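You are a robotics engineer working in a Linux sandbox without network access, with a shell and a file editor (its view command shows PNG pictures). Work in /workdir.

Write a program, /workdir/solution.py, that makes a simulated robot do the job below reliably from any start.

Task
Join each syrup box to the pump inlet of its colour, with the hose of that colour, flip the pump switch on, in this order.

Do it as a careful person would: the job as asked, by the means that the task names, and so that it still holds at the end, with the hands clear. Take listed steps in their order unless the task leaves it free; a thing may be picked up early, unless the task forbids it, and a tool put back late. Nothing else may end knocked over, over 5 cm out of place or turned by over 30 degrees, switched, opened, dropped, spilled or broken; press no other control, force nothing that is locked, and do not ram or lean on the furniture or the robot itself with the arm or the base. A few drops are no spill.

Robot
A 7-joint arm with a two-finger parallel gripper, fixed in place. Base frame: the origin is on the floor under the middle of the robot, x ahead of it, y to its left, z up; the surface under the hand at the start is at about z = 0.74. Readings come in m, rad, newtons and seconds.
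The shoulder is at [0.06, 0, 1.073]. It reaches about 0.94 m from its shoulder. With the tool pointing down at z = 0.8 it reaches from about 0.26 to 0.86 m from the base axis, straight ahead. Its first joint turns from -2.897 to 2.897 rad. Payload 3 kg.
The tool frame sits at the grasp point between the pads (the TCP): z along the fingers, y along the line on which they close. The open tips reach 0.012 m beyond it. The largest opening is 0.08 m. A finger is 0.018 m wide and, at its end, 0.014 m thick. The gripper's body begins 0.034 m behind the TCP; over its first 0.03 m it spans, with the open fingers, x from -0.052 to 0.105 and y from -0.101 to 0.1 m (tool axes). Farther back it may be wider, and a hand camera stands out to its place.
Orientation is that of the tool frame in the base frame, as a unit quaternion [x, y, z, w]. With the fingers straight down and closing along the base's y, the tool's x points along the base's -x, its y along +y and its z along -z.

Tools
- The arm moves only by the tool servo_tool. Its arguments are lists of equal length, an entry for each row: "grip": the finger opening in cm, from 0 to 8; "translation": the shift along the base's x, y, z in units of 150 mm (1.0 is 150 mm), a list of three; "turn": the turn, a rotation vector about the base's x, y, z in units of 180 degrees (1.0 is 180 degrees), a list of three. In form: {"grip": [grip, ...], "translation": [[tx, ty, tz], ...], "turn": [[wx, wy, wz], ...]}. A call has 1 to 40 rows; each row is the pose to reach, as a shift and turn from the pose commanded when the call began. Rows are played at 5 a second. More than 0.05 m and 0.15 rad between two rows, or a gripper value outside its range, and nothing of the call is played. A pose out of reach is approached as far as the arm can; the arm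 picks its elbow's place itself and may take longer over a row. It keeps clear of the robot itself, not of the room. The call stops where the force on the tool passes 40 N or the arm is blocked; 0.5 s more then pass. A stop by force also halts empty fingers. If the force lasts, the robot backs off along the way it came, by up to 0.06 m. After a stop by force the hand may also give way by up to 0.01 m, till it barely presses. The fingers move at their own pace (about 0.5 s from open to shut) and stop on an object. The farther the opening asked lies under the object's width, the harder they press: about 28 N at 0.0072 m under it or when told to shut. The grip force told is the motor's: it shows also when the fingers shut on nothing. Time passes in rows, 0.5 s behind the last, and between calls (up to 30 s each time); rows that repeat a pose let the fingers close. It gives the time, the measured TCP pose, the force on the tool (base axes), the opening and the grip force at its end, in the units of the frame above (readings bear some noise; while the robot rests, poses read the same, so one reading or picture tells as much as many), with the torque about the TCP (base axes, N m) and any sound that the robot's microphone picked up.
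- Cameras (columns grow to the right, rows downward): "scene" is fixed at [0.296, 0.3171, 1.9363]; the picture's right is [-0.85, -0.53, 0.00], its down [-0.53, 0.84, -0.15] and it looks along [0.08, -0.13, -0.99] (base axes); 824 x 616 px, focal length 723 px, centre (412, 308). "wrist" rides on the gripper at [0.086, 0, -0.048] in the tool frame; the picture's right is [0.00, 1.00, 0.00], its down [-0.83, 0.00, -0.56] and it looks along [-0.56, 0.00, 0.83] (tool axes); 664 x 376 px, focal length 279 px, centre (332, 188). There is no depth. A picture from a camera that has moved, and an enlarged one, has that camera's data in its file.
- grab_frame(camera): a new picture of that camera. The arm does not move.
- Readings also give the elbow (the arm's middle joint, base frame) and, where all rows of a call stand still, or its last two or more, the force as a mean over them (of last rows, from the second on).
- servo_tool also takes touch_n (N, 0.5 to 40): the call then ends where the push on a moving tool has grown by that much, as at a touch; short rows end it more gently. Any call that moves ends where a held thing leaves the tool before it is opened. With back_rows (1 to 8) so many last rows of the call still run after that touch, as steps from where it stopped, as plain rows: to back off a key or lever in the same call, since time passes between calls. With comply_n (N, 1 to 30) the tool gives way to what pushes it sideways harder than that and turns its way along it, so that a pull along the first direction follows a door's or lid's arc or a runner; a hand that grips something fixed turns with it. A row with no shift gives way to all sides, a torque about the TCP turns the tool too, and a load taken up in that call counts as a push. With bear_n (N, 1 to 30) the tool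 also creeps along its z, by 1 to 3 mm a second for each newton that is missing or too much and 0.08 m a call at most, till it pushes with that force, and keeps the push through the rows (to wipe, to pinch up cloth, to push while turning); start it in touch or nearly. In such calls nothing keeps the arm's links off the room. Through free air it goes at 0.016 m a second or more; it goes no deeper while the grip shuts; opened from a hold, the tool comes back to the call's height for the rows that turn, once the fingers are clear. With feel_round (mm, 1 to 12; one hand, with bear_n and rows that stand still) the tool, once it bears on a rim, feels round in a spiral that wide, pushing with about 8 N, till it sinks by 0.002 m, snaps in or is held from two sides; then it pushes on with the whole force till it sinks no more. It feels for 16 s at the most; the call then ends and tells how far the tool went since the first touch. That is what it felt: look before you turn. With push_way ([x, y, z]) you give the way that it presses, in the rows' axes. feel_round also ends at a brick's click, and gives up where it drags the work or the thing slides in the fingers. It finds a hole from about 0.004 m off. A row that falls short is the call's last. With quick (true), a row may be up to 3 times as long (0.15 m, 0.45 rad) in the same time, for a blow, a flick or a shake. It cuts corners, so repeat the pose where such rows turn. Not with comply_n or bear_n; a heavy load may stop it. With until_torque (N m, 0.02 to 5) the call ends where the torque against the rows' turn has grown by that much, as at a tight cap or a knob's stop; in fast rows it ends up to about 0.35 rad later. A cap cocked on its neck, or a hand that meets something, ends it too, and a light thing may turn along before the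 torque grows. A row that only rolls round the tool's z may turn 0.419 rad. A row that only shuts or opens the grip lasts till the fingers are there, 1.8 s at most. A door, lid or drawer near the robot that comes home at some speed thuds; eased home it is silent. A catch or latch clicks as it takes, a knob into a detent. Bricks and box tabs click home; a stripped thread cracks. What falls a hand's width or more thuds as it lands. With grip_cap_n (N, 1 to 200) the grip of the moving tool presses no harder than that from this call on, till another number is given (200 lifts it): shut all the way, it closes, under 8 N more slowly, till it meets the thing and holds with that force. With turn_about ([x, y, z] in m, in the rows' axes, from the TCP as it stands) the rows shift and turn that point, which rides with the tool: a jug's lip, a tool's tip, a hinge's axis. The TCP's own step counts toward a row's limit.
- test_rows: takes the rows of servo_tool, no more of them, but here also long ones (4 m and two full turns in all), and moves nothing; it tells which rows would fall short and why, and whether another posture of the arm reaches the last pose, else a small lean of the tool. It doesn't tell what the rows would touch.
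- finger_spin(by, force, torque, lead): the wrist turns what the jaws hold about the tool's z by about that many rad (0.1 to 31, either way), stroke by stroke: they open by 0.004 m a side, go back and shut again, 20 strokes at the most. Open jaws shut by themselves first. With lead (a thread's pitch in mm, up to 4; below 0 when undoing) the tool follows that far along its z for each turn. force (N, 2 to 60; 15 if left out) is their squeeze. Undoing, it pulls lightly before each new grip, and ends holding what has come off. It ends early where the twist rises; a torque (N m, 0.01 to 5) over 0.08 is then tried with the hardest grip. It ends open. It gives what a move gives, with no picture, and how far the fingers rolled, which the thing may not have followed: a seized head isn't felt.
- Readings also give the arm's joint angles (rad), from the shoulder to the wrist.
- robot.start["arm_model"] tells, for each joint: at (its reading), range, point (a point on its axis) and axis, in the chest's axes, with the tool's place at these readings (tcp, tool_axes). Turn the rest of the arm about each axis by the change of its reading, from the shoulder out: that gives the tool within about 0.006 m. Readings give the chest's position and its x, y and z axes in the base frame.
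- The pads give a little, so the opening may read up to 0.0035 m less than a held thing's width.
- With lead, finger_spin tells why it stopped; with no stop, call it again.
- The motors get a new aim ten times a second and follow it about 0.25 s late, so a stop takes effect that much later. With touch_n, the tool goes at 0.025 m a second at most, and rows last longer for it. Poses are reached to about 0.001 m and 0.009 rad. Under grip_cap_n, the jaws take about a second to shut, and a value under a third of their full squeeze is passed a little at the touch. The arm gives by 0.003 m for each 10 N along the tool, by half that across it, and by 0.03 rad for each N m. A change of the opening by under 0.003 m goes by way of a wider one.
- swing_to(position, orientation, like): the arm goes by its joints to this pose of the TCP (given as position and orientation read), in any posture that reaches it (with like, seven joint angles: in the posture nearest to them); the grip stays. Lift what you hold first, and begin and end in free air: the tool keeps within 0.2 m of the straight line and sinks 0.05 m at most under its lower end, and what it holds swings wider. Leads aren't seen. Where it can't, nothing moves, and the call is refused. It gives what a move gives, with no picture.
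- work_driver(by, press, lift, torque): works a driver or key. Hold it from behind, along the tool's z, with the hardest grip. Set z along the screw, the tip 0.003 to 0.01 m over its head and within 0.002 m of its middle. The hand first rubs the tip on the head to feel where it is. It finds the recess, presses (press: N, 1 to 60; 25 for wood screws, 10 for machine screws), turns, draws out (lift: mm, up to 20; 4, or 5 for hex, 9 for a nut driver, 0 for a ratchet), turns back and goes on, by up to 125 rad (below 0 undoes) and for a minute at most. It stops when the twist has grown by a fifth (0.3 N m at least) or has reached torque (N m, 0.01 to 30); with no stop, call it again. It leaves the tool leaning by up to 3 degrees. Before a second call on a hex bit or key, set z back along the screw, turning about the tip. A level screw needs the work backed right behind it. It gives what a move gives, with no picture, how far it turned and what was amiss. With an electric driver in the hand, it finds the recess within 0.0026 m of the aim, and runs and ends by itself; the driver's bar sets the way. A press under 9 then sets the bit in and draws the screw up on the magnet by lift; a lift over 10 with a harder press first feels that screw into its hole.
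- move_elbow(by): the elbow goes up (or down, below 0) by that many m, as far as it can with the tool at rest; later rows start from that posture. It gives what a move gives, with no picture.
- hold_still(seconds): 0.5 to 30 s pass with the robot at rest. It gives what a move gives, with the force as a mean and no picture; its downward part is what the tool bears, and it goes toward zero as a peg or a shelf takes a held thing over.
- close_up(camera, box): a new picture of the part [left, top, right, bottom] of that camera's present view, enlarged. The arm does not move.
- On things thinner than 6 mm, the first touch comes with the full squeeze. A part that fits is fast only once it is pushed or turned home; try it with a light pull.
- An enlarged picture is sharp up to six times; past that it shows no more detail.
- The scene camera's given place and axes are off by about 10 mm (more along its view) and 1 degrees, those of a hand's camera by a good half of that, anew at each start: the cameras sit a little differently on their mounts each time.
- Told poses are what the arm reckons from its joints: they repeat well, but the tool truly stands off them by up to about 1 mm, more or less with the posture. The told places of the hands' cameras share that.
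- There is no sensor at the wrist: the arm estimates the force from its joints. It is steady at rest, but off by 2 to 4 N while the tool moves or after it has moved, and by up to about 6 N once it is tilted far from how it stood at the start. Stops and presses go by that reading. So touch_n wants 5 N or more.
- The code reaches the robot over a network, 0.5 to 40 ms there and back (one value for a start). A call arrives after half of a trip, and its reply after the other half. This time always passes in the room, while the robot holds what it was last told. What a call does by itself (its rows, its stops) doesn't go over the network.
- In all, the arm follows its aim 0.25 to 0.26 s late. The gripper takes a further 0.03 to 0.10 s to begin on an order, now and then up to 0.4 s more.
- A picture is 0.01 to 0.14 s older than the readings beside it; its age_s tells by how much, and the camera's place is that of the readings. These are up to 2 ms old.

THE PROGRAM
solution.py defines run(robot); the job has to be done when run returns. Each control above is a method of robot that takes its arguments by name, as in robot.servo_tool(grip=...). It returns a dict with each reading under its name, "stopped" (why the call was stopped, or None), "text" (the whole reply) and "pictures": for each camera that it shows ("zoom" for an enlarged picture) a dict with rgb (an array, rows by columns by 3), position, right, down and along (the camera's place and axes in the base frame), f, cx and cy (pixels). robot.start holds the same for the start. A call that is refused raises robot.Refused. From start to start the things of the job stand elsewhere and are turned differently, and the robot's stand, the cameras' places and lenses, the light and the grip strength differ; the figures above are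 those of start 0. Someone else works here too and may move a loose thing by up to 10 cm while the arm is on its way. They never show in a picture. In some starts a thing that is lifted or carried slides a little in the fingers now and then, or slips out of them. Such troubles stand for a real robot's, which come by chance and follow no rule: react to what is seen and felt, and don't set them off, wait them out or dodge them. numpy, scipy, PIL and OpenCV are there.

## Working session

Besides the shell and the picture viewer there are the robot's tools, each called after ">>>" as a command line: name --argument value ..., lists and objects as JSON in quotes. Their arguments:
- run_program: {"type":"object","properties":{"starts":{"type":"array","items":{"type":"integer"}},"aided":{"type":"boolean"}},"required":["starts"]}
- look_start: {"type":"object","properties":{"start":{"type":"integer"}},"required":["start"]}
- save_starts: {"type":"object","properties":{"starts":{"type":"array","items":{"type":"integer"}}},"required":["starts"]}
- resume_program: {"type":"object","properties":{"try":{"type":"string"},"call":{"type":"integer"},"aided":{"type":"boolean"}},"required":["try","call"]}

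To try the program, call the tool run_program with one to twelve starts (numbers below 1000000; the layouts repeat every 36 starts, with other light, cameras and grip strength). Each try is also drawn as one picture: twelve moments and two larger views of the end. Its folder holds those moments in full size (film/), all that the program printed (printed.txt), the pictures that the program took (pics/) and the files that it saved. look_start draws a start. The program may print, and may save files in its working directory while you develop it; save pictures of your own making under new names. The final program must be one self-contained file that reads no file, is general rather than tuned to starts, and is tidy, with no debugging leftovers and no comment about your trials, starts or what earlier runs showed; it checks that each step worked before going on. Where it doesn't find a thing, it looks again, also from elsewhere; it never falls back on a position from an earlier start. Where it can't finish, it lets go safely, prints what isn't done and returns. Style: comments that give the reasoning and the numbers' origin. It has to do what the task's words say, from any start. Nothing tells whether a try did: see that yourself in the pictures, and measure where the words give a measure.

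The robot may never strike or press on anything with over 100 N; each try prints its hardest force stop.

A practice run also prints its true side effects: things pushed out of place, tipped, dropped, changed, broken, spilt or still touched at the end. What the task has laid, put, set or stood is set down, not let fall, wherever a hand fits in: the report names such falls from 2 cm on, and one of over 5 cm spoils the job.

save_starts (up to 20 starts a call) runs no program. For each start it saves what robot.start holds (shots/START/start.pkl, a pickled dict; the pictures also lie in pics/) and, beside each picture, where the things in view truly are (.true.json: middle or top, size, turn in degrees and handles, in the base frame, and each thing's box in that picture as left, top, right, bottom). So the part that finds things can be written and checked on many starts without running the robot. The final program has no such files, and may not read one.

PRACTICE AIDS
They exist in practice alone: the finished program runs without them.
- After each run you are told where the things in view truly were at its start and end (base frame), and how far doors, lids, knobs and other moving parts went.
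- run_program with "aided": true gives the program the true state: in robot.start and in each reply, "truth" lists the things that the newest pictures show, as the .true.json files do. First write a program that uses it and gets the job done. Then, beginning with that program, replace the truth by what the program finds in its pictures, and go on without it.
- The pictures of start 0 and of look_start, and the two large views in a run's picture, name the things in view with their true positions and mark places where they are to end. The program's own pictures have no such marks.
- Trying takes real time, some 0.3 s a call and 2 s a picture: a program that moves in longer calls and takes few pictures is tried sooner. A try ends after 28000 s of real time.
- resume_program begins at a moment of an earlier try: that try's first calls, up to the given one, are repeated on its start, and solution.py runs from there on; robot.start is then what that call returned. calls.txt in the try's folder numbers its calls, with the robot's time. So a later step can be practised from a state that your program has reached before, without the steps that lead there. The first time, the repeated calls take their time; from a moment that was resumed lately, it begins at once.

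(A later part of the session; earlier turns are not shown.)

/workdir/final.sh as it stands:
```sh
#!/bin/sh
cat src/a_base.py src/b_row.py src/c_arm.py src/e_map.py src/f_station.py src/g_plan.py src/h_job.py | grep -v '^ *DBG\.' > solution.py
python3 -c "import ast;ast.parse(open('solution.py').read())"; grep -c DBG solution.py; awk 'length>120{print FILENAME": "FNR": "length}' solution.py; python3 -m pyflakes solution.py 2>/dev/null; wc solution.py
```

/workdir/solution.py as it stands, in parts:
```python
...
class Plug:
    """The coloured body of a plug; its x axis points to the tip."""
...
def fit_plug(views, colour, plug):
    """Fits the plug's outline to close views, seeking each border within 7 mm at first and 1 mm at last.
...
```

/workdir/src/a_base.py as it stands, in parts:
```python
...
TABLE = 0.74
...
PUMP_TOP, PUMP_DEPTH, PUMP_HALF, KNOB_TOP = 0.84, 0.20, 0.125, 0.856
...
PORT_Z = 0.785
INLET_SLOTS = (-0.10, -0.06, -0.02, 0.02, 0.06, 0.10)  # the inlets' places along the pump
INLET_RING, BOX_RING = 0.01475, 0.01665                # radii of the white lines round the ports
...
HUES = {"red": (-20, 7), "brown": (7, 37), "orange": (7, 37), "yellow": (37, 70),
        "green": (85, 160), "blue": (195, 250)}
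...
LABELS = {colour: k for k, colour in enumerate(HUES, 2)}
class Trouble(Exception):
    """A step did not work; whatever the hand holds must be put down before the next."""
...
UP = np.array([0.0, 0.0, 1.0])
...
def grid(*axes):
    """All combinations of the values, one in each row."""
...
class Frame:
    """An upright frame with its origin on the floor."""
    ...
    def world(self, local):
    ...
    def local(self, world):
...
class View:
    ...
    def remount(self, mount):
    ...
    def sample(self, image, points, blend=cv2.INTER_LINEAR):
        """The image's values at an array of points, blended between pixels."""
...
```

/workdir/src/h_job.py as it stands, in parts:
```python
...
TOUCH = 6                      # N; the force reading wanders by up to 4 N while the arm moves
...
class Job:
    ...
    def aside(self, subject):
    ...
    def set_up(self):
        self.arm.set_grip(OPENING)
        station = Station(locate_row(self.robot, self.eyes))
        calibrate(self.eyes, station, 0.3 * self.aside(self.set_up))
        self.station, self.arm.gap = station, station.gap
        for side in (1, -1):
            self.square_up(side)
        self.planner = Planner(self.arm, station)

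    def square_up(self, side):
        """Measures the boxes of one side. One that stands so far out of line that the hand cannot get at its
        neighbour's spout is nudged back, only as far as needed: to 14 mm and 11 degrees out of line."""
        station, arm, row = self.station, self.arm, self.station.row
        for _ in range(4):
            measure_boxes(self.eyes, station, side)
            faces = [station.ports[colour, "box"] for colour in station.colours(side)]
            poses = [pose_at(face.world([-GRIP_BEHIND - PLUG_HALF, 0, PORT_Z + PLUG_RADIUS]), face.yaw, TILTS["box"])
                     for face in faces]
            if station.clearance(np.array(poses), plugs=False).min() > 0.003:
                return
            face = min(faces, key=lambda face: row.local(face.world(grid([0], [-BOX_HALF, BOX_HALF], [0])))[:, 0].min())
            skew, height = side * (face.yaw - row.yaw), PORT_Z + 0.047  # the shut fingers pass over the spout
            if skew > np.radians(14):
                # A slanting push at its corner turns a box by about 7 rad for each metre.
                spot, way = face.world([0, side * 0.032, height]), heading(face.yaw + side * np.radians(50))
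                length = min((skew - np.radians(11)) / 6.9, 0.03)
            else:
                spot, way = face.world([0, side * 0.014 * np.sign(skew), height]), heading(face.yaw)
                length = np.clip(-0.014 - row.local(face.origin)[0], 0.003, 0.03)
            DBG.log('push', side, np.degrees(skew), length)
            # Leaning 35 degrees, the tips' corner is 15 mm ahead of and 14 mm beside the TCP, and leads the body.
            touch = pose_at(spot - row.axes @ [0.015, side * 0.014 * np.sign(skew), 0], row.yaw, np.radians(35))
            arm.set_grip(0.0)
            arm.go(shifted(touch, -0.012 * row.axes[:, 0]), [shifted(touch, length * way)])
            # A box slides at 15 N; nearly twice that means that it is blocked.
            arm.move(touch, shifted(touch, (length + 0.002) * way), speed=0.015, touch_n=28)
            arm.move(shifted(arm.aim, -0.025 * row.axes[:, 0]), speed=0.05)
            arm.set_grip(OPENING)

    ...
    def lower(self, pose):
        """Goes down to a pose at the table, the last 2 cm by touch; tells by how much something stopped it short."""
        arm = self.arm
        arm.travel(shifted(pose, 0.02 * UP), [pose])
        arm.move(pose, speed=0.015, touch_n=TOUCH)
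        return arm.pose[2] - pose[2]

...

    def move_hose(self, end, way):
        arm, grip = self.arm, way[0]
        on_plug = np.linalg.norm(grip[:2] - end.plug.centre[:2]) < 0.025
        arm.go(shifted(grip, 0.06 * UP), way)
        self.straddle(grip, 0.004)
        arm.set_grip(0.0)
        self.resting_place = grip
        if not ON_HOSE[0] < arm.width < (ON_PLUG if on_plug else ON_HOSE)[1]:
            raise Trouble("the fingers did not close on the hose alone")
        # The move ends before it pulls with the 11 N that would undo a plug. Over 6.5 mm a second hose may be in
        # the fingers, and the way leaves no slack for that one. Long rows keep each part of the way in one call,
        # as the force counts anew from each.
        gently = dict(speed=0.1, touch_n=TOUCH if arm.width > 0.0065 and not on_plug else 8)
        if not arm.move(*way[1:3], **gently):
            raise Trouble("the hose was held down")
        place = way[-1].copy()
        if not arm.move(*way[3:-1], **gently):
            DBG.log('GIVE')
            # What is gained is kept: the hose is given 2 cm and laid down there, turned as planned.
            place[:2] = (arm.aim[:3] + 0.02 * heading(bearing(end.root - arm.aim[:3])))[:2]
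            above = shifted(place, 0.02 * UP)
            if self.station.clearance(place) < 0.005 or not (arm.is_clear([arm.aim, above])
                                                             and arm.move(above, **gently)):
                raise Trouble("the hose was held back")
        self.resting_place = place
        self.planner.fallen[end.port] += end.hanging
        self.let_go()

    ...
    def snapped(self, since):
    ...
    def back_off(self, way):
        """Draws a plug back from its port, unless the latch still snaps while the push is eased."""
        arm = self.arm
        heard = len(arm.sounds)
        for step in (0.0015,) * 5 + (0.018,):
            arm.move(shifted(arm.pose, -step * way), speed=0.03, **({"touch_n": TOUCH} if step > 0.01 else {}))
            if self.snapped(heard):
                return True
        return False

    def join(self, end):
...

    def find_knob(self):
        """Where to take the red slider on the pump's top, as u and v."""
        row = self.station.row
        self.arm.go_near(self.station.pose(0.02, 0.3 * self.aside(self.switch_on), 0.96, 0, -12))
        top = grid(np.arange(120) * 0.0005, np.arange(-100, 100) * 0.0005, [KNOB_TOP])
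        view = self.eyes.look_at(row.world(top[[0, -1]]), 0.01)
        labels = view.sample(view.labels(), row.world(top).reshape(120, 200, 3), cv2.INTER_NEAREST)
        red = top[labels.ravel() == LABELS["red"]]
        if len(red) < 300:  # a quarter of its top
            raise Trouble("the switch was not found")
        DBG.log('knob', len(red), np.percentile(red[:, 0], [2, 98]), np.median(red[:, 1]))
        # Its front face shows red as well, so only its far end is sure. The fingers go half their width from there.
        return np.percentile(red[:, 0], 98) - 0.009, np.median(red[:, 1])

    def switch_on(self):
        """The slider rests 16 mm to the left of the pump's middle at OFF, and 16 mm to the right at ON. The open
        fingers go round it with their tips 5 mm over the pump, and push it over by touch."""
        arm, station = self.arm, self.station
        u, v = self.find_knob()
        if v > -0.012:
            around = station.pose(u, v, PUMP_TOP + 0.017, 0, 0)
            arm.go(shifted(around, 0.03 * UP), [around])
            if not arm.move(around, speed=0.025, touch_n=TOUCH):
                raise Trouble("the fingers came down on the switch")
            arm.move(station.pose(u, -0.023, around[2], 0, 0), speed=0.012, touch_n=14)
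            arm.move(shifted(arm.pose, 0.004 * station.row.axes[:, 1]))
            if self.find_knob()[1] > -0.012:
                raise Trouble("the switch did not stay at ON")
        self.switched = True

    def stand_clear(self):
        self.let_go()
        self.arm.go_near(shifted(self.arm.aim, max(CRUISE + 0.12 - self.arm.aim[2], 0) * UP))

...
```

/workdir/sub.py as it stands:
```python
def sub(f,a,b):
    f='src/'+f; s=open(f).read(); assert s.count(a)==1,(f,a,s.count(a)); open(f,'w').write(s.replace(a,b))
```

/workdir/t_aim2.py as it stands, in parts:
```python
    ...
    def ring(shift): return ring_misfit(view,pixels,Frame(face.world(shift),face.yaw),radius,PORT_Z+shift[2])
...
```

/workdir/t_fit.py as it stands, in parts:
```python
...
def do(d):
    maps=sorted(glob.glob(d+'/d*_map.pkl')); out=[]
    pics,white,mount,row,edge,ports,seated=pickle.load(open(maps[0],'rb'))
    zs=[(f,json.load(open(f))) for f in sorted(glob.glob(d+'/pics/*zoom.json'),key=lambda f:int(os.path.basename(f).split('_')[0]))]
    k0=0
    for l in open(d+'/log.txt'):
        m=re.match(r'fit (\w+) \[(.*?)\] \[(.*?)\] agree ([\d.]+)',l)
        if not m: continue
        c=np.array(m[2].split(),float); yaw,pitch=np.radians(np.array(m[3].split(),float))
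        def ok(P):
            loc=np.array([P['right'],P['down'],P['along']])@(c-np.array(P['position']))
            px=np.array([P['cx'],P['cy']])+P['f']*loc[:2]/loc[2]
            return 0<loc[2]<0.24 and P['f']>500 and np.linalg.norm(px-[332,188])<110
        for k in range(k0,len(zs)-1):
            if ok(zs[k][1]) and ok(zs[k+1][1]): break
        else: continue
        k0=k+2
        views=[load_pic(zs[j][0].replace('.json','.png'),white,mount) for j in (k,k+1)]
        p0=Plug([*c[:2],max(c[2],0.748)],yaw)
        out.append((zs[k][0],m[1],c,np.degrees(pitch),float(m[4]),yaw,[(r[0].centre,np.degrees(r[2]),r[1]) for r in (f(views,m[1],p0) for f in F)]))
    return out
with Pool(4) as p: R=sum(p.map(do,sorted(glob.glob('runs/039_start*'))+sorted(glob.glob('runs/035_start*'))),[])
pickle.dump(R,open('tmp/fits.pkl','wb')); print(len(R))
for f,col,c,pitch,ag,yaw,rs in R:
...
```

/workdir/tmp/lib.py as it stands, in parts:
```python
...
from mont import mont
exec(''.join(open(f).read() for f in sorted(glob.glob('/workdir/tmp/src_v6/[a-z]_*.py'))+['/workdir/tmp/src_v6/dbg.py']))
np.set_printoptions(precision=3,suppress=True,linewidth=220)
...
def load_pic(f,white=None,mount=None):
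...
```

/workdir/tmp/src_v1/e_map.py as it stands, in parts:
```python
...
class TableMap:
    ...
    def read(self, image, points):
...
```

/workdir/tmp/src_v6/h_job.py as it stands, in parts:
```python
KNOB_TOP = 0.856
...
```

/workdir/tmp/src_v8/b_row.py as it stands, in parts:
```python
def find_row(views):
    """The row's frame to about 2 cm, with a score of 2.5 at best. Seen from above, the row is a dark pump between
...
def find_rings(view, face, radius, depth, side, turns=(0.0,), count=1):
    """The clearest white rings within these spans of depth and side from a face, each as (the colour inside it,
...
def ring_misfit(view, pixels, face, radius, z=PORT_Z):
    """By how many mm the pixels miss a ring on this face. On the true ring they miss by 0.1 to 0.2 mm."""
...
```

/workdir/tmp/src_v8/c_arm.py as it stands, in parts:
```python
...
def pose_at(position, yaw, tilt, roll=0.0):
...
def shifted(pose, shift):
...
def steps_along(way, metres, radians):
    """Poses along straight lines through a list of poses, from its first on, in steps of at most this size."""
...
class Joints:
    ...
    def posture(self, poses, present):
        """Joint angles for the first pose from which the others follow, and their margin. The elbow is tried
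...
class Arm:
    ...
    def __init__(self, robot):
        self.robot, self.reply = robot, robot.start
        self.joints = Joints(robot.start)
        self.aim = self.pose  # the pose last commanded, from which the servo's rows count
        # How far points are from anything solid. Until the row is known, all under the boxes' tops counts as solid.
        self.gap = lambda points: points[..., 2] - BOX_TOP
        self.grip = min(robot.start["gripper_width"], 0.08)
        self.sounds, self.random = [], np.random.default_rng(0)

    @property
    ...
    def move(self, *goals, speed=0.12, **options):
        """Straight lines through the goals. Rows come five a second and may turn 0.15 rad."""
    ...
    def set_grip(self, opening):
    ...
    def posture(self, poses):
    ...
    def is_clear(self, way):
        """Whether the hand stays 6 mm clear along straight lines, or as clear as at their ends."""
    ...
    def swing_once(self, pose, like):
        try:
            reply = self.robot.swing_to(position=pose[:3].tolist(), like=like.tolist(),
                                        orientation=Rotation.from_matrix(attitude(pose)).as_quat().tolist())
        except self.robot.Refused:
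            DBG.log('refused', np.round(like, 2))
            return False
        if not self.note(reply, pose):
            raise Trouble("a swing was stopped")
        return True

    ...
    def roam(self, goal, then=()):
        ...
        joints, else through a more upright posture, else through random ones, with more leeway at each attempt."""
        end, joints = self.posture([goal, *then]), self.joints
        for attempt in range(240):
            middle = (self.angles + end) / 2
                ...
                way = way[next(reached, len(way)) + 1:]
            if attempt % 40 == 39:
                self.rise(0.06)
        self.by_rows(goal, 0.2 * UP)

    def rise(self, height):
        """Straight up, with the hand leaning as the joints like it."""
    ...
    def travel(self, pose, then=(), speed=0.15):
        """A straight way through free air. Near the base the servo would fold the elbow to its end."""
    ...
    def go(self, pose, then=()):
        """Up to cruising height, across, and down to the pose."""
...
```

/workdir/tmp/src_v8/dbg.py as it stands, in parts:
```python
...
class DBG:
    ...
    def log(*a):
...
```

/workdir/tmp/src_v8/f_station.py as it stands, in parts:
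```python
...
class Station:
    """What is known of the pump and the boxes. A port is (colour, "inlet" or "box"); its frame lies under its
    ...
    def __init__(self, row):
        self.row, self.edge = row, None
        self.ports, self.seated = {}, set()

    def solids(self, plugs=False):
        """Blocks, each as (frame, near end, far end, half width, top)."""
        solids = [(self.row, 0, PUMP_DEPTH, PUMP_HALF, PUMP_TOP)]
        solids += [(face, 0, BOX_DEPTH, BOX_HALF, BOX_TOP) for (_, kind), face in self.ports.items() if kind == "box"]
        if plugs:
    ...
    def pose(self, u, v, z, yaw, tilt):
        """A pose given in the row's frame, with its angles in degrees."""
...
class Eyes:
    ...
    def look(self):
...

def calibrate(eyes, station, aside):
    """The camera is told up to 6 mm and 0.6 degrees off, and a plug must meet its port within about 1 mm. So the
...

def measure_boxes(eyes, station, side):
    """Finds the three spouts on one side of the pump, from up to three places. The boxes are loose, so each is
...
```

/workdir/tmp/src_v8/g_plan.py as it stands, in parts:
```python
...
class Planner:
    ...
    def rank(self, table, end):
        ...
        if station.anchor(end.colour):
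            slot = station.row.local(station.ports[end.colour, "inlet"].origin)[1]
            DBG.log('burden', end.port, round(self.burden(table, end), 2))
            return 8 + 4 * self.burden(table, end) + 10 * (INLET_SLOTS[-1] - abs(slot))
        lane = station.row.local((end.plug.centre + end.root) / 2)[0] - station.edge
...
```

```bash
cd /workdir && cat > tmp/e10.py <<'EOF'
import sys; sys.path.insert(0,'/workdir')
from sub import sub
sub('h_job.py','''        """Draws a plug back from its port, unless the latch still snaps while the push is eased."""
        arm = self.arm
        heard = len(arm.sounds)
        for step in (0.0015,) * 5 + (0.018,):
            arm.move(shifted(arm.pose, -step * way), speed=0.03, **({"touch_n": TOUCH} if step > 0.01 else {}))
            if self.snapped(heard):
                return True
        return False
''','''        """Draws a plug back from its port, unless the latch still snaps as the push is eased. A step of 2 mm then
        pulls with 7 N at most."""
        arm = self.arm
        heard = len(arm.sounds)
        for _ in range(14):
            if not self.snapped(heard):
                arm.move(shifted(arm.aim, -0.002 * way))
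        return self.snapped(heard)
''')
# C
sub('h_job.py','''        arm = self.arm
        for _ in range(3):
            short = self.lower(pose)
''','''        arm, self.resting_place = self.arm, pose
        for _ in range(3):
            short = self.lower(pose)
''')
sub('h_job.py','''        arm.set_grip(0.0)
        self.resting_place = grip
''','''        arm.set_grip(0.0)
''')
sub('h_job.py','''        arm.set_grip(0.0)
        self.resting_place = pose
''','''        arm.set_grip(0.0)
''')
# D
sub('h_job.py','''        arm.travel(shifted(pose, 0.02 * UP), [pose])
        arm.move(pose, speed=0.015''','''        if arm.aim[2] > pose[2] + 0.02:
            arm.travel(shifted(pose, 0.02 * UP), [pose])
        arm.move(pose, speed=0.015''')
sub('h_job.py','''            raise Trouble("the hose was held down")
''','''            self.turn_back(way)
            raise Trouble("the hose was held down")
''')
sub('h_job.py','''                raise Trouble("the hose was held back")
''','''                self.turn_back(way)
                raise Trouble("the hose was held back")
''')
sub('h_job.py','''    def move_hose(self, end, way):
''','''    def turn_back(self, way):
        """Takes a taut hose back on the way by which it came; any other way might pull on it harder."""
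        steps = steps_along(way, 0.01, 0.1)
        passed = np.argmin([np.linalg.norm((step - self.arm.aim)[:3]) for step in steps])
        self.arm.move(*steps[:passed][::-1], speed=0.06)

    def move_hose(self, end, way):
''')
# H
sub('c_arm.py','''        self.sounds, self.random = [], np.random.default_rng(0)
''','''        self.sounds, self.refusals, self.random = [], 0, np.random.default_rng(0)
''')
sub('c_arm.py','''            DBG.log('refused', np.round(like, 2))
''','''            DBG.log('refused', np.round(like, 2))
            self.refusals += 1
''')
sub('c_arm.py','''            if attempt % 40 == 39:
                self.rise(0.06)
''','''            if self.refusals > 20:
                # Close by the mast the robot refuses almost any swing, while the servo still leads away from there.
                step, self.refusals = steps_along([self.aim, goal], 0.1, 0.5)[0], 0
                if self.is_clear([self.aim, step]):
                    self.move(step)
            elif attempt % 40 == 39:
                self.rise(0.06)
''')
sub('c_arm.py','''        end, joints = self.posture([goal, *then]), self.joints
''','''        end, joints, self.refusals = self.posture([goal, *then]), self.joints, 0
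''')
# E, B
sub('f_station.py','''        self.row, self.edge = row, None
        self.ports, self.seated = {}, set()

''','''        self.row, self.pump, self.edge = row, row, None
        self.ports, self.slots, self.seated = {}, {}, set()

    def place_pump(self, frame):
        self.pump = frame
        self.ports.update({(colour, "inlet"): Frame(frame.world([0, slot, 0]), frame.yaw)
                           for colour, slot in self.slots.items()})

''')
sub('f_station.py','''[(self.row, 0, PUMP_DEPTH''','''[(self.pump, 0, PUMP_DEPTH''')
s=open('src/f_station.py').read()
a=s.index('def calibrate('); b=s.index('def measure_boxes')
s=s[:a]+'''def sight_inlets(eyes, pump):
    """The rings that one view shows along the pump's front, each as (view, colour, frame, pixels). Two more than
    six are sought, as a glint or the nearest box's ring may pass for one."""
    view = eyes.look_at(pump.world([[0, -PUMP_HALF, PORT_Z], [0, PUMP_HALF, PORT_Z]]), 0.035)
    rings = find_rings(view, pump, INLET_RING, (-0.05, 0.05), (-0.15, 0.15), count=8)
    return [(view, *ring) for ring in rings if ring[0] and len(ring[2]) > 35]


def fit_pump(sightings, slots, guess, mount, leeway):
    """The pump's frame and the camera's mount that best explain the rings, or None if they miss by over 0.4 mm.
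    The mount may change by about the leeway in m, and by twice that in rad."""
    def misfit(values):
        pump, errors = Frame(values[6:8], values[8]), [(values[:6] - mount) / np.repeat([leeway, 2 * leeway], 3)]
        for view, colour, _, pixels in sightings:
            view.remount(values[:6])
            errors.append(ring_misfit(view, pixels, Frame(pump.world([0, slots[colour], 0]), pump.yaw), INLET_RING))
        return np.concatenate(errors)

    fit = least_squares(misfit, np.r_[mount, guess.origin[:2], guess.yaw], loss="soft_l1", f_scale=0.3, x_scale=1e-3)
    DBG.log('cal', len(sightings), np.round(fit.x[:3] * 1e3, 1), np.round(np.degrees(fit.x[3:6]), 2), fit.x[6:], np.median(abs(fit.fun)))
    return (Frame(fit.x[6:8], fit.x[8]), fit.x[:6]) if np.median(abs(fit.fun)) < 0.4 else None


def calibrate(eyes, station, aside):
    """The camera is told some 6 mm and 0.6 degrees off, and a plug must meet its port within about 1 mm. So the
    camera's mount and the pump's place are fitted together to the inlets' rings, seen from four unlike poses."""
    row, sightings, centres = station.row, [], {}
    for u, v, *rest in ((-0.07, 0, 0.97, 0, -15), (-0.12, -0.1, 0.95, 40, 5), (-0.12, 0.1, 0.95, -40, 5),
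                        (-0.10, 0, 0.86, 0, 15)):
        eyes.arm.go_near(station.pose(u, v + aside, *rest))
        if eyes.white is None:
            view = eyes.look()
            table = row.world(grid(np.linspace(-0.19, -0.06, 20), np.linspace(-0.25, 0.25, 50), [TABLE]))
            eyes.white = np.median(view.sample(view.rgb, table), 0)
        sightings += sight_inlets(eyes, row)
    for colour in HUES:
        # An inlet is where most sightings of its colour agree to 2 cm, and in doubt nearest to the pump's middle.
        found = np.reshape([face.origin for _, seen, face, _ in sightings if seen == colour], (-1, 3))
        support = (np.linalg.norm(found[:, None] - found, axis=-1) < 0.02).sum(1)
        if not (support > 1).any():
            raise Trouble("not all inlets were found")
        centres[colour] = found[np.argmax(support - np.linalg.norm(found - row.origin, axis=1))]
    sightings = [one for one in sightings if np.linalg.norm(one[2].origin - centres[one[1]]) < 0.02]
    station.slots = dict(zip(sorted(HUES, key=lambda colour: row.local(centres[colour])[1]), INLET_SLOTS))
    guess = Frame(np.mean(list(centres.values()), 0), row.yaw)
    fitted = fit_pump(sightings, station.slots, guess, np.zeros(6), 0.01)
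    if fitted is None:
        raise Trouble("the inlets do not fit one pump")
    station.row, eyes.mount = fitted
    station.place_pump(station.row)


def measure_pump(eyes, station):
    """The pump is loose, so a hose can drag it. Three rings are enough to place it anew."""
    pump = station.pump
    eyes.arm.go_near(pose_at(pump.world([-0.07, 0, 0.97]), pump.yaw, np.radians(-15)))
    sightings = [one for one in sight_inlets(eyes, pump)
                 if abs(pump.local(one[2].origin)[1] - station.slots[one[1]]) < 0.03]
    fitted = len(sightings) >= 3 and fit_pump(sightings, station.slots, pump, eyes.mount, 1e-6)
    if fitted:
        station.place_pump(fitted[0])


'''+s[b:]
open('src/f_station.py','w').write(s)
sub('h_job.py','''                measure_boxes(self.eyes, station, side)
            face = station.ports[port]
''','''                measure_boxes(self.eyes, station, side)
            else:
                measure_pump(self.eyes, station)
            face = station.ports[port]
''')
sub('h_job.py','''                    self.square_up(side)
                    self.join(end)
''','''                    self.square_up(side)
                    if end.kind == "inlet" and planner.joins[end.port] > 1:
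                        measure_pump(self.eyes, station)
                    self.join(end)
''')
sub('g_plan.py','''            slot = station.row.local(station.ports[end.colour, "inlet"].origin)[1]
''','')
sub('g_plan.py','''(INLET_SLOTS[-1] - abs(slot))''','''(INLET_SLOTS[-1] - abs(station.slots[end.colour]))''')
s=open('src/h_job.py').read()
a=s.index('    def find_knob'); b=s.index('    def stand_clear')
s=s[:a]+'''    def find_knob(self):
        """Where to take the red slider on the pump's top, in the pump's frame."""
        pump = self.station.pump
        self.arm.go_near(pose_at(pump.world([0.02, 0.3 * self.aside(self.switch_on), 0.96]), pump.yaw, np.radians(-12)))
        top = grid(np.arange(120) * 0.0005, np.arange(-100, 100) * 0.0005, [KNOB_TOP])
        view = self.eyes.look_at(pump.world(top[[0, -1]]), 0.01)
        labels = view.sample(view.labels(), pump.world(top).reshape(120, 200, 3), cv2.INTER_NEAREST)
        red = top[labels.ravel() == LABELS["red"]]
        if len(red) < 300:  # a quarter of its top
            raise Trouble("the switch was not found")
        DBG.log('knob', len(red), np.percentile(red[:, 0], [2, 98]), np.median(red[:, 1]))
        # Its front face shows red as well, so only its far end is sure. The fingers go half their width from there.
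        return np.percentile(red[:, 0], 98) - 0.009, np.median(red[:, 1])

    def switch_on(self):
        """The slider rests 16 mm to the left of the pump's middle at OFF, and 16 mm to the right at ON. The open
        fingers go round it with their tips 5 mm over the pump, and push it over by touch."""
        arm, pump = self.arm, self.station.pump
        u, v = self.find_knob()
        if v > -0.012:
            around, over = (pose_at(pump.world([u, at, PUMP_TOP + 0.017]), pump.yaw, 0.0) for at in (v, -0.023))
            arm.go(shifted(around, 0.03 * UP), [around])
            if not arm.move(around, speed=0.025, touch_n=TOUCH):
                raise Trouble("the fingers came down on the switch")
            arm.move(over, speed=0.012, touch_n=14)
            arm.move(shifted(arm.pose, 0.004 * pump.axes[:, 1]))
            if self.find_knob()[1] > -0.012:
                raise Trouble("the switch did not stay at ON")
        self.switched = True

'''+s[b:]
open('src/h_job.py','w').write(s)
EOF
python3 tmp/e10.py && ./final.sh
cat > t_cal2.py <<'EOF'
from lib import *
class Fake:
    def __init__(s,views): s.views=list(views); s.white=1; s.mount=np.zeros(6); s.arm=s
    def go_near(s,p): pass
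    def look_at(s,*a): return s.views.pop(0)
for d in sorted(glob.glob('runs/039_start*')+glob.glob('runs/035_start*')):
    pics,white,mount,row0,edge,ports,seated=pickle.load(open(sorted(glob.glob(d+'/d*_map.pkl'))[0],'rb'))
    sc,row=find_row([load_pic(d+'/pics/000_scene.png'),load_pic(d+'/pics/000_wrist.png')])
    if sc<1.2: print(d,'skip'); continue
    fs=sorted(glob.glob(d+'/pics/*zoom.png'),key=lambda f:int(os.path.basename(f).split('_')[0]))
    for k in ((0,4,8) if d.endswith('64') else (0,)):
        e=Fake(load_pic(f,white) for f in fs[k:k+4]); st=Station(row)
        print(d,end=' '); calibrate(e,st,0); print('     was',np.round(mount[:3]*1e3,1),row0, list(st.slots))
        if k==0:
            e.views=[load_pic(fs[0],white,e.mount)]; true=st.pump; st.place_pump(Frame(true.world([0.01,-0.009,0]),true.yaw+0.02)); measure_pump(e,st); print('     pump',true.local(st.pump.origin)*1e3,np.degrees(st.pump.yaw-true.yaw))
EOF
time python3 t_cal2.py 2>&1 | cut -c1-200
```

```text
0
 1784 12310 98961 solution.py
runs/035_start147 cal 23 [ 2.4  2.5 -6.2] [ 0.26 -0.56  0.14] [0.524 0.3   0.005] 0.07617956294340457
     was [ 2.4  2.5 -6.2] (array([0.524, 0.3  , 0.   ]), np.float64(0.0052908069872573404)) ['green', 'yellow', 'orange', 'brown', 'blue', 'red']
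cal 6 [ 2.4  2.5 -6.2] [ 0.26 -0.56  0.14] [0.524 0.3   0.005] 0.08890396763066524
     pump [-0.032  0.051  0.   ] -0.036613216357569256
runs/035_start48 cal 23 [-3.8  1.4 -4.8] [-0.15  0.06  0.58] [0.624 0.149 0.   ] 0.15687468168958887
     was [-3.8  1.4 -4.8] (array([0.624, 0.149, 0.   ]), np.float64(0.0002752617138187674)) ['green', 'yellow', 'orange', 'brown', 'blue', 'red']
cal 6 [-3.8  1.4 -4.8] [-0.15  0.06  0.58] [ 0.625  0.149 -0.   ] 0.08031855179444716
     pump [ 0.249 -0.001  0.   ] -0.016254055614955906
runs/035_start49 cal 24 [-1.   0.9 -3.4] [ 0.02  0.26 -0.55] [ 0.675  0.15  -0.001] 0.0677364204427289
     was [-1.   0.9 -3.4] (array([0.675, 0.15 , 0.   ]), np.float64(-0.0006773920424603632)) ['green', 'yellow', 'orange', 'brown', 'blue', 'red']
cal 6 [-1.   0.9 -3.4] [ 0.02  0.26 -0.55] [ 0.675  0.15  -0.   ] 0.07731683817370147
     pump [ 0.042 -0.     0.   ] 0.02285388700983965
runs/035_start52 cal 23 [-4.4  4.5  5. ] [ 0.96 -0.11 -0.11] [0.576 0.252 0.003] 0.11914189764658609
     was [-4.5  4.5  5.1] (array([0.577, 0.252, 0.   ]), np.float64(0.0019553216461256585)) ['green', 'yellow', 'orange', 'brown', 'blue', 'red']
cal 6 [-4.4  4.5  5. ] [ 0.96 -0.11 -0.11] [0.576 0.252 0.002] 0.09477901487518932
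     pump [-0.061  0.224  0.   ] -0.014891079084482926
runs/035_start53 cal 25 [ 3.7 -3.2  3.1] [-0.34 -0.4  -0.21] [ 0.513 -0.301 -0.783] 0.14796763277760347
     was [ 3.7 -3.2  3. ] (array([ 0.513, -0.301,  0.   ]), np.float64(-0.7826838097150398)) ['green', 'yellow', 'orange', 'brown', 'blue', 'red']
cal 6 [ 3.7 -3.2  3.1] [-0.34 -0.4  -0.21] [ 0.513 -0.301 -0.782] 0.1415201068610079
     pump [ 0.175 -0.089  0.   ] 0.04950746264519553
runs/035_start55 cal 23 [1.1 2.7 5. ] [-0.67 -0.61  0.05] [ 0.576  0.101 -0.002] 0.11997294297486256
     was [1.1 2.7 5. ] (array([0.576, 0.101, 0.   ]), np.float64(-0.001992718273661808)) ['green', 'yellow', 'orange', 'brown', 'blue', 'red']
cal 7 [1.1 2.7 5. ] [-0.67 -0.61  0.05] [ 0.575  0.101 -0.001] 0.07189721450605834
     pump [-0.153 -0.097  0.   ] 0.037277829326680535
runs/035_start57 cal 22 [ -2.4  -1.3 -10.4] [ 0.11 -0.2  -0.38] [0.625 0.15  0.003] 0.1957890851919334
     was [ -2.4  -1.3 -10.3] (array([0.625, 0.15 , 0.   ]), np.float64(0.0025815215148764573)) ['green', 'yellow', 'orange', 'brown', 'blue', 'red']
cal 6 [ -2.4  -1.3 -10.4] [ 0.11 -0.2  -0.38] [0.626 0.149 0.003] 0.11121152319859898
     pump [ 0.36  -0.306  0.   ] -0.03255155140138709
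runs/035_start81 cal 22 [2.5 3.1 0.5] [ 0.08 -0.02 -0.16] [0.335 0.549 0.787] 0.09737731468316499
     was [2.4 3.  0.5] (array([0.335, 0.549, 0.   ]), np.float64(0.7866271914821925)) ['green', 'yellow', 'orange', 'brown', 'blue', 'red']
cal 6 [2.5 3.1 0.5] [ 0.08 -0.02 -0.16] [0.335 0.549 0.788] 0.07548570823064527
     pump [0.122 0.11  0.   ] 0.024581506625786346
runs/039_start38 cal 23 [-0.   0.2 -1.5] [0.13 0.04 0.38] [0.337 0.477 0.785] 0.09327654418084773
     was [-0.   0.2 -1.5] (array([0.337, 0.477, 0.   ]), np.float64(0.7854595483418447)) ['green', 'yellow', 'orange', 'brown', 'blue', 'red']
cal 6 [-0.   0.2 -1.5] [0.13 0.04 0.38] [0.337 0.477 0.785] 0.0776042553420819
     pump [ 0.101 -0.14   0.   ] -0.006113495082061547
runs/039_start60 cal 24 [ 5.4 -3.2  4.1] [ 0.1  -0.34  0.01] [ 0.676  0.15  -0.003] 0.09400046556548147
     was [ 5.4 -3.2  4.1] (array([0.676, 0.15 , 0.   ]), np.float64(-0.0025665177016688185)) ['green', 'yellow', 'orange', 'brown', 'blue', 'red']
cal 6 [ 5.4 -3.2  4.1] [ 0.1  -0.34  0.01] [ 0.676  0.15  -0.002] 0.12069032641955427
     pump [0.05  0.138 0.   ] 0.041605836721816454
runs/039_start61 cal 24 [-0.8 -5.9 -0.7] [ 0.48 -0.38  0.4 ] [ 0.675  0.15  -0.001] 0.08868965998310059
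     was [-0.8 -5.9 -0.7] (array([0.675, 0.15 , 0.   ]), np.float64(-0.0012963795700629236)) ['green', 'yellow', 'orange', 'brown', 'blue', 'red']
cal 6 [-0.8 -5.9 -0.7] [ 0.48 -0.38  0.4 ] [ 0.675  0.15  -0.002] 0.07276238599337059
     pump [ 0.116 -0.037  0.   ] -0.019707687333628567
runs/039_start62 cal 22 [-6.7  1.6 -4.3] [-0.04  0.4  -0.45] [0.676 0.101 0.004] 0.11975662438433281
     was [-6.7  1.6 -4.3] (array([0.676, 0.101, 0.   ]), np.float64(0.0036692905611733304)) ['green', 'yellow', 'orange', 'brown', 'blue', 'red']
cal 6 [-6.7  1.6 -4.3] [-0.04  0.4  -0.45] [0.676 0.101 0.003] 0.08913590246820494
     pump [0.143 0.219 0.   ] -0.04388993808082687
runs/039_start63 cal 23 [ -0.9  -2.4 -11. ] [ 0.25 -0.35  0.12] [ 0.548 -0.336 -0.786] 0.11201312895774573
     was [ -0.9  -2.4 -11. ] (array([ 0.548, -0.336,  0.   ]), np.float64(-0.786522473238564)) ['green', 'yellow', 'orange', 'brown', 'blue', 'red']
cal 6 [ -0.9  -2.4 -11. ] [ 0.25 -0.35  0.12] [ 0.548 -0.336 -0.786] 0.08962706650966334
     pump [ 0.095 -0.145  0.   ] -0.017050838119860107
runs/039_start64 cal 20 [ -3.2   0.9 -20.2] [ 0.31 -0.74 -0.44] [0.626 0.201 0.004] 0.11624708097838533
     was [ -2.3   1.4 -19.8] (array([0.626, 0.201, 0.   ]), np.float64(-0.0033496528868866404)) ['green', 'yellow', 'orange', 'brown', 'blue', 'red']
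cal 6 [ -3.2   0.9 -20.2] [ 0.31 -0.74 -0.44] [0.626 0.201 0.004] 0.08575672328002981
     pump [ 0.128 -0.004  0.   ] 8.642847342863865e-05
runs/039_start64 cal 22 [ -4.    1.5 -20.1] [ 0.4  -0.66 -0.54] [0.626 0.2   0.006] 0.14883189404869648
     was [ -2.3   1.4 -19.8] (array([0.626, 0.201, 0.   ]), np.float64(-0.0033496528868866404)) ['green', 'yellow', 'orange', 'brown', 'blue', 'red']
runs/039_start64 cal 21 [ -2.7   1.3 -20.2] [ 0.36 -0.81 -0.24] [ 0.626  0.201 -0.   ] 0.08670923927766183
     was [ -2.3   1.4 -19.8] (array([0.626, 0.201, 0.   ]), np.float64(-0.0033496528868866404)) ['green', 'yellow', 'orange', 'brown', 'blue', 'red']
runs/039_start67 cal 23 [-0.6  4.5  0.2] [-0.31  0.22  0.1 ] [0.372 0.583 0.786] 0.09029639024403946
     was [-0.5  4.7  0.7] (array([0.372, 0.583, 0.   ]), np.float64(0.7920440232184085)) ['green', 'yellow', 'orange', 'brown', 'blue', 'red']
cal 6 [-0.6  4.5  0.2] [-0.31  0.22  0.1 ] [0.372 0.583 0.786] 0.08201389422336694
     pump [0.076 0.001 0.   ] -0.01328705401927904
runs/039_start68 cal 24 [-0.6  0.3  2.8] [-0.1   0.16 -0.16] [0.576 0.1   0.   ] 0.1264892597361792
     was [-0.6  0.3  2.8] (array([0.576, 0.1  , 0.   ]), np.float64(0.00034203831727494034)) ['green', 'yellow', 'orange', 'brown', 'blue', 'red']
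cal 6 [-0.6  0.3  2.8] [-0.1   0.16 -0.16] [0.576 0.1   0.001] 0.054183000231053206
     pump [-0.14 -0.47  0.  ] 0.022888785851899945
runs/039_start70 cal 23 [-2.8 -0.5 -0.7] [-0.25 -0.1  -0.21] [ 0.547 -0.195 -0.785] 0.09006630528676264
     was [-2.8 -0.5 -0.7] (array([ 0.547, -0.195,  0.   ]), np.float64(-0.7849790778053868)) ['green', 'yellow', 'orange', 'brown', 'blue', 'red']
cal 6 [-2.8 -0.5 -0.7] [-0.25 -0.1  -0.21] [ 0.547 -0.195 -0.786] 0.08322079353872101
     pump [-0.045 -0.121  0.   ] -0.031827857225339096
runs/039_start71 cal 24 [ 6.1 -2.4 10.6] [ 0.38  0.41 -0.25] [0.575 0.2   0.003] 0.07256255422647025
     was [ 6.1 -2.4 10.6] (array([0.575, 0.2  , 0.   ]), np.float64(0.0028006418473586676)) ['green', 'yellow', 'orange', 'brown', 'blue', 'red']
cal 6 [ 6.1 -2.4 10.6] [ 0.38  0.41 -0.25] [0.575 0.2   0.002] 0.08281159907268243
     pump [0.013 0.044 0.   ] -0.01966556795985988
real	1m12.548s
user	1m11.886s
sys	0m2.048s
```

```bash
cd /workdir && python3 - <<'EOF'
from sub import sub
sub('h_job.py','''A step of 2 mm then
        pulls with 7 N at most."""''','''A step of 2 mm
        changes the force by some 7 N, too little to undo it again."""''')
EOF
./final.sh; cp solution.py tmp/final_v9.py; rm -rf tmp/src_v9; cp -r src tmp/src_v9; diff tmp/final_v8.py solution.py | grep '^>' | cut -c1-125 | head -190; python3 -c "
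import solution"
```

```text
0
 1784 12316 98992 solution.py
> def muted(errors, scale):
>     """Errors for a least-squares fit in which those far over this scale count little, as in Cauchy's loss. What is
>     known beforehand can then stand beside them at its full weight."""
>     return scale * np.sign(errors) * np.sqrt(np.log1p((errors / scale) ** 2))
> 
> 
>         self.sounds, self.refusals, self.random = [], 0, np.random.default_rng(0)
>             self.refusals += 1
>         end, joints, self.refusals = self.posture([goal, *then]), self.joints, 0
>             if self.refusals > 20:
>                 # Close by the mast the robot refuses almost any swing, while the servo still leads away from there.
>                 step, self.refusals = steps_along([self.aim, goal], 0.1, 0.5)[0], 0
>                 if self.is_clear([self.aim, step]):
>                     self.move(step)
>             elif attempt % 40 == 39:
>             trial, height = Plug(values[:3], *values[3:]), values[2] - TABLE
>             errors = [((view.project(trial.world(points)) - border) * normals).sum(1)
>                       for view, points, border, normals in found]
>             errors.append([(height - PLUG_RADIUS) / 0.004, trial.pitch / 0.2])
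>             # The bright ferrule mirrors the body's colour, which would draw that end down into the table.
>             sunk = max(BODY_RADIUS + PLUG_HALF * abs(trial.pitch) - height, 0)
>             return np.r_[muted(np.concatenate(errors), span / 3), sunk / 0.002]
>         fit = least_squares(misfit, [*plug.centre, plug.yaw, plug.pitch], x_scale=[1e-3] * 3 + [0.05] * 2, max_nfev=20)
>     agreeing = (abs(fit.fun) < muted(0.5, span / 3)).sum() / len(views)
>         self.row, self.pump, self.edge = row, row, None
>         self.ports, self.slots, self.seated = {}, {}, set()
> 
>     def place_pump(self, frame):
>         self.pump = frame
>         self.ports.update({(colour, "inlet"): Frame(frame.world([0, slot, 0]), frame.yaw)
>                            for colour, slot in self.slots.items()})
>         solids = [(self.pump, 0, PUMP_DEPTH, PUMP_HALF, PUMP_TOP)]
> def sight_inlets(eyes, pump):
>     """The rings that one view shows along the pump's front, each as (view, colour, frame, pixels). Two more than
>     six are sought, as a glint or the nearest box's ring may pass for one."""
>     view = eyes.look_at(pump.world([[0, -PUMP_HALF, PORT_Z], [0, PUMP_HALF, PORT_Z]]), 0.035)
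>     rings = find_rings(view, pump, INLET_RING, (-0.05, 0.05), (-0.15, 0.15), count=8)
>     return [(view, *ring) for ring in rings if ring[0] and len(ring[2]) > 35]
> 
> 
> def fit_pump(sightings, slots, guess, mount, leeway):
>     """The pump's frame and the camera's mount that best explain the rings, or None if they miss by over 0.4 mm.
>     The mount may change by about the leeway in m, and by twice that in rad."""
>     def misfit(values):
>         pump, errors = Frame(values[6:8], values[8]), [(values[:6] - mount) / np.repeat([leeway, 2 * leeway], 3)]
>         for view, colour, _, pixels in sightings:
>             view.remount(values[:6])
>             errors.append(ring_misfit(view, pixels, Frame(pump.world([0, slots[colour], 0]), pump.yaw), INLET_RING))
>         return np.concatenate(errors)
> 
>     fit = least_squares(misfit, np.r_[mount, guess.origin[:2], guess.yaw], loss="soft_l1", f_scale=0.3, x_scale=1e-3)
>     return (Frame(fit.x[6:8], fit.x[8]), fit.x[:6]) if np.median(abs(fit.fun)) < 0.4 else None
> 
> 
>     """The camera is told some 6 mm and 0.6 degrees off, and a plug must meet its port within about 1 mm. So the
>     row, sightings, centres = station.row, [], {}
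>             table = row.world(grid(np.linspace(-0.19, -0.06, 20), np.linspace(-0.25, 0.25, 50), [TABLE]))
>         sightings += sight_inlets(eyes, row)
>     for colour in HUES:
>         # An inlet is where most sightings of its colour agree to 2 cm, and in doubt nearest to the pump's middle.
>         found = np.reshape([face.origin for _, seen, face, _ in sightings if seen == colour], (-1, 3))
>         support = (np.linalg.norm(found[:, None] - found, axis=-1) < 0.02).sum(1)
>         if not (support > 1).any():
>             raise Trouble("not all inlets were found")
>         centres[colour] = found[np.argmax(support - np.linalg.norm(found - row.origin, axis=1))]
>     sightings = [one for one in sightings if np.linalg.norm(one[2].origin - centres[one[1]]) < 0.02]
>     station.slots = dict(zip(sorted(HUES, key=lambda colour: row.local(centres[colour])[1]), INLET_SLOTS))
>     guess = Frame(np.mean(list(centres.values()), 0), row.yaw)
>     fitted = fit_pump(sightings, station.slots, guess, np.zeros(6), 0.01)
>     if fitted is None:
>         raise Trouble("the inlets do not fit one pump")
>     station.row, eyes.mount = fitted
>     station.place_pump(station.row)
> def measure_pump(eyes, station):
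>     """The pump is loose, so a hose can drag it. Three rings are enough to place it anew."""
>     pump = station.pump
>     eyes.arm.go_near(pose_at(pump.world([-0.07, 0, 0.97]), pump.yaw, np.radians(-15)))
>     sightings = [one for one in sight_inlets(eyes, pump)
>                  if abs(pump.local(one[2].origin)[1] - station.slots[one[1]]) < 0.03]
>     fitted = len(sightings) >= 3 and fit_pump(sightings, station.slots, pump, eyes.mount, 1e-6)
>     if fitted:
>         station.place_pump(fitted[0])
>             return 8 + 4 * self.burden(table, end) + 10 * (INLET_SLOTS[-1] - abs(station.slots[end.colour]))
>         if arm.aim[2] > pose[2] + 0.02:
>             arm.travel(shifted(pose, 0.02 * UP), [pose])
>         arm, self.resting_place = self.arm, pose
>     def turn_back(self, way):
>         """Takes a taut hose back on the way by which it came; any other way might pull on it harder."""
>         steps = steps_along(way, 0.01, 0.1)
>         passed = np.argmin([np.linalg.norm((step - self.arm.aim)[:3]) for step in steps])
>         self.arm.move(*steps[:passed][::-1], speed=0.06)
> 
>             self.turn_back(way)
>                 self.turn_back(way)
>                     errors = ring_misfit(view, pixels, Frame(face.world(shift), face.yaw), radius, PORT_Z + shift[2])
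>                     # One view hardly tells nearer from higher, but a port can only slide, not rise.
>                     return np.r_[muted(errors, 0.3), shift * [300, 100, 800]]
>                 fit = least_squares(misfit, np.zeros(3), x_scale=1e-3)
>                 if (abs(fit.fun) < muted(0.3, 0.3)).sum() >= 15:
>     def back_off(self, way):
>         """Draws a plug back from its port, unless the latch still snaps as the push is eased. A step of 2 mm
>         changes the force by some 7 N, too little to undo it again."""
>         arm = self.arm
>         heard = len(arm.sounds)
>         for _ in range(14):
>             if not self.snapped(heard):
>                 arm.move(shifted(arm.aim, -0.002 * way))
>         return self.snapped(heard)
> 
>         if not (self.push_home(flush, way) or self.feel_home(flush, way) or self.back_off(way)):
>             raise Trouble("the plug did not latch")
>             else:
>                 measure_pump(self.eyes, station)
>                     if end.kind == "inlet" and planner.joins[end.port] > 1:
>                         measure_pump(self.eyes, station)
>         """Where to take the red slider on the pump's top, in the pump's frame."""
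>         pump = self.station.pump
>         self.arm.go_near(pose_at(pump.world([0.02, 0.3 * self.aside(self.switch_on), 0.96]), pump.yaw, np.radians(-12)))
>         view = self.eyes.look_at(pump.world(top[[0, -1]]), 0.01)
>         labels = view.sample(view.labels(), pump.world(top).reshape(120, 200, 3), cv2.INTER_NEAREST)
>         arm, pump = self.arm, self.station.pump
>             around, over = (pose_at(pump.world([u, at, PUMP_TOP + 0.017]), pump.yaw, 0.0) for at in (v, -0.023))
>             arm.move(over, speed=0.012, touch_n=14)
>             arm.move(shifted(arm.pose, 0.004 * pump.axes[:, 1]))
```

```bash
cd /workdir && cat > t_smoke.py <<'EOF'
from lib import *
R=pickle.load(open('tmp/fits.pkl','rb'))
for f,col,c,pitch,ag,yaw,rs in R[::30]+[r for r in R if '60/pics/467' in r[0]]:
    d=f.split('/pics')[0]
    pics,white,mount,row,edge,ports,seated=pickle.load(open(sorted(glob.glob(d+'/d*_map.pkl'))[0],'rb'))
    zs=sorted(glob.glob(d+'/pics/*zoom.json'),key=lambda f:int(os.path.basename(f).split('_')[0])); k=zs.index(f)
    views=[load_pic(zs[j].replace('.json','.png'),white,mount) for j in (k,k+1)]
    p=fit_plug(views,col,Plug([*c[:2],max(c[2],0.748)],yaw)); print('   ',None if p is None else (p.centre-rs[1][0])*1e3)
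EOF
python3 t_smoke.py; python3 - <<'EOF'
import ast,builtins
src=open('/workdir/solution.py').read(); t=ast.parse(src)
names={n.id for n in ast.walk(t) if isinstance(n,ast.Name) and isinstance(n.ctx,ast.Load)}
defs={n.id for n in ast.walk(t) if isinstance(n,ast.Name) and isinstance(n.ctx,ast.Store)}|{n.name for n in ast.walk(t) if isinstance(n,(ast.FunctionDef,ast.ClassDef))}|{a.arg for n in ast.walk(t) if isinstance(n,ast.arguments) for a in n.args+([n.vararg] if n.vararg else [])+([n.kwarg] if n.kwarg else [])}|{(a.asname or a.name) for n in ast.walk(t) if isinstance(n,(ast.Import,ast.ImportFrom)) for a in n.names}
print('undefined',names-defs-set(dir(builtins)))
attrs={n.attr for n in ast.walk(t) if isinstance(n,ast.Attribute)}
print('unused',[d for d in defs if d not in names and d not in attrs])
EOF
```

```text
fit green [0.242 0.28  0.748] [140.8  -1.1] agree 45.0
    [-0.  0. -0.]
fit yellow [ 0.501 -0.113  0.748] [-65.1   2.8] agree 32.0
    [ 0. -0.  0.]
fit red [ 0.537 -0.15   0.747] [-133.6    1. ] agree 40.5
    [-0. -0.  0.]
fit orange [0.462 0.257 0.748] [-66.7  -0.1] agree 33.0
    [ 0. -0. -0.]
fit red [0.461 0.271 0.747] [-88.4   1.4] agree 35.5
    [ 0. -0.  0.]
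fit green [ 0.459 -0.182  0.747] [-85.9   0.3] agree 41.0
    [-0.  0.  0.]
fit brown [0.379 0.528 0.747] [99.1 -0. ] agree 26.5
    [-0.  0. -0.]
fit blue [0.454 0.403 0.747] [-99.2   1.4] agree 41.5
    [-0. -0.  0.]
fit green [0.472 0.18  0.749] [-48.9  -5.3] agree 35.5
    [-0.  0.  0.]
fit yellow [ 0.574 -0.175  0.748] [-65.1   1.6] agree 26.5
    [-0.  0.  0.]
undefined {'trouble'}
unused ['run', '_', '__init__']
```

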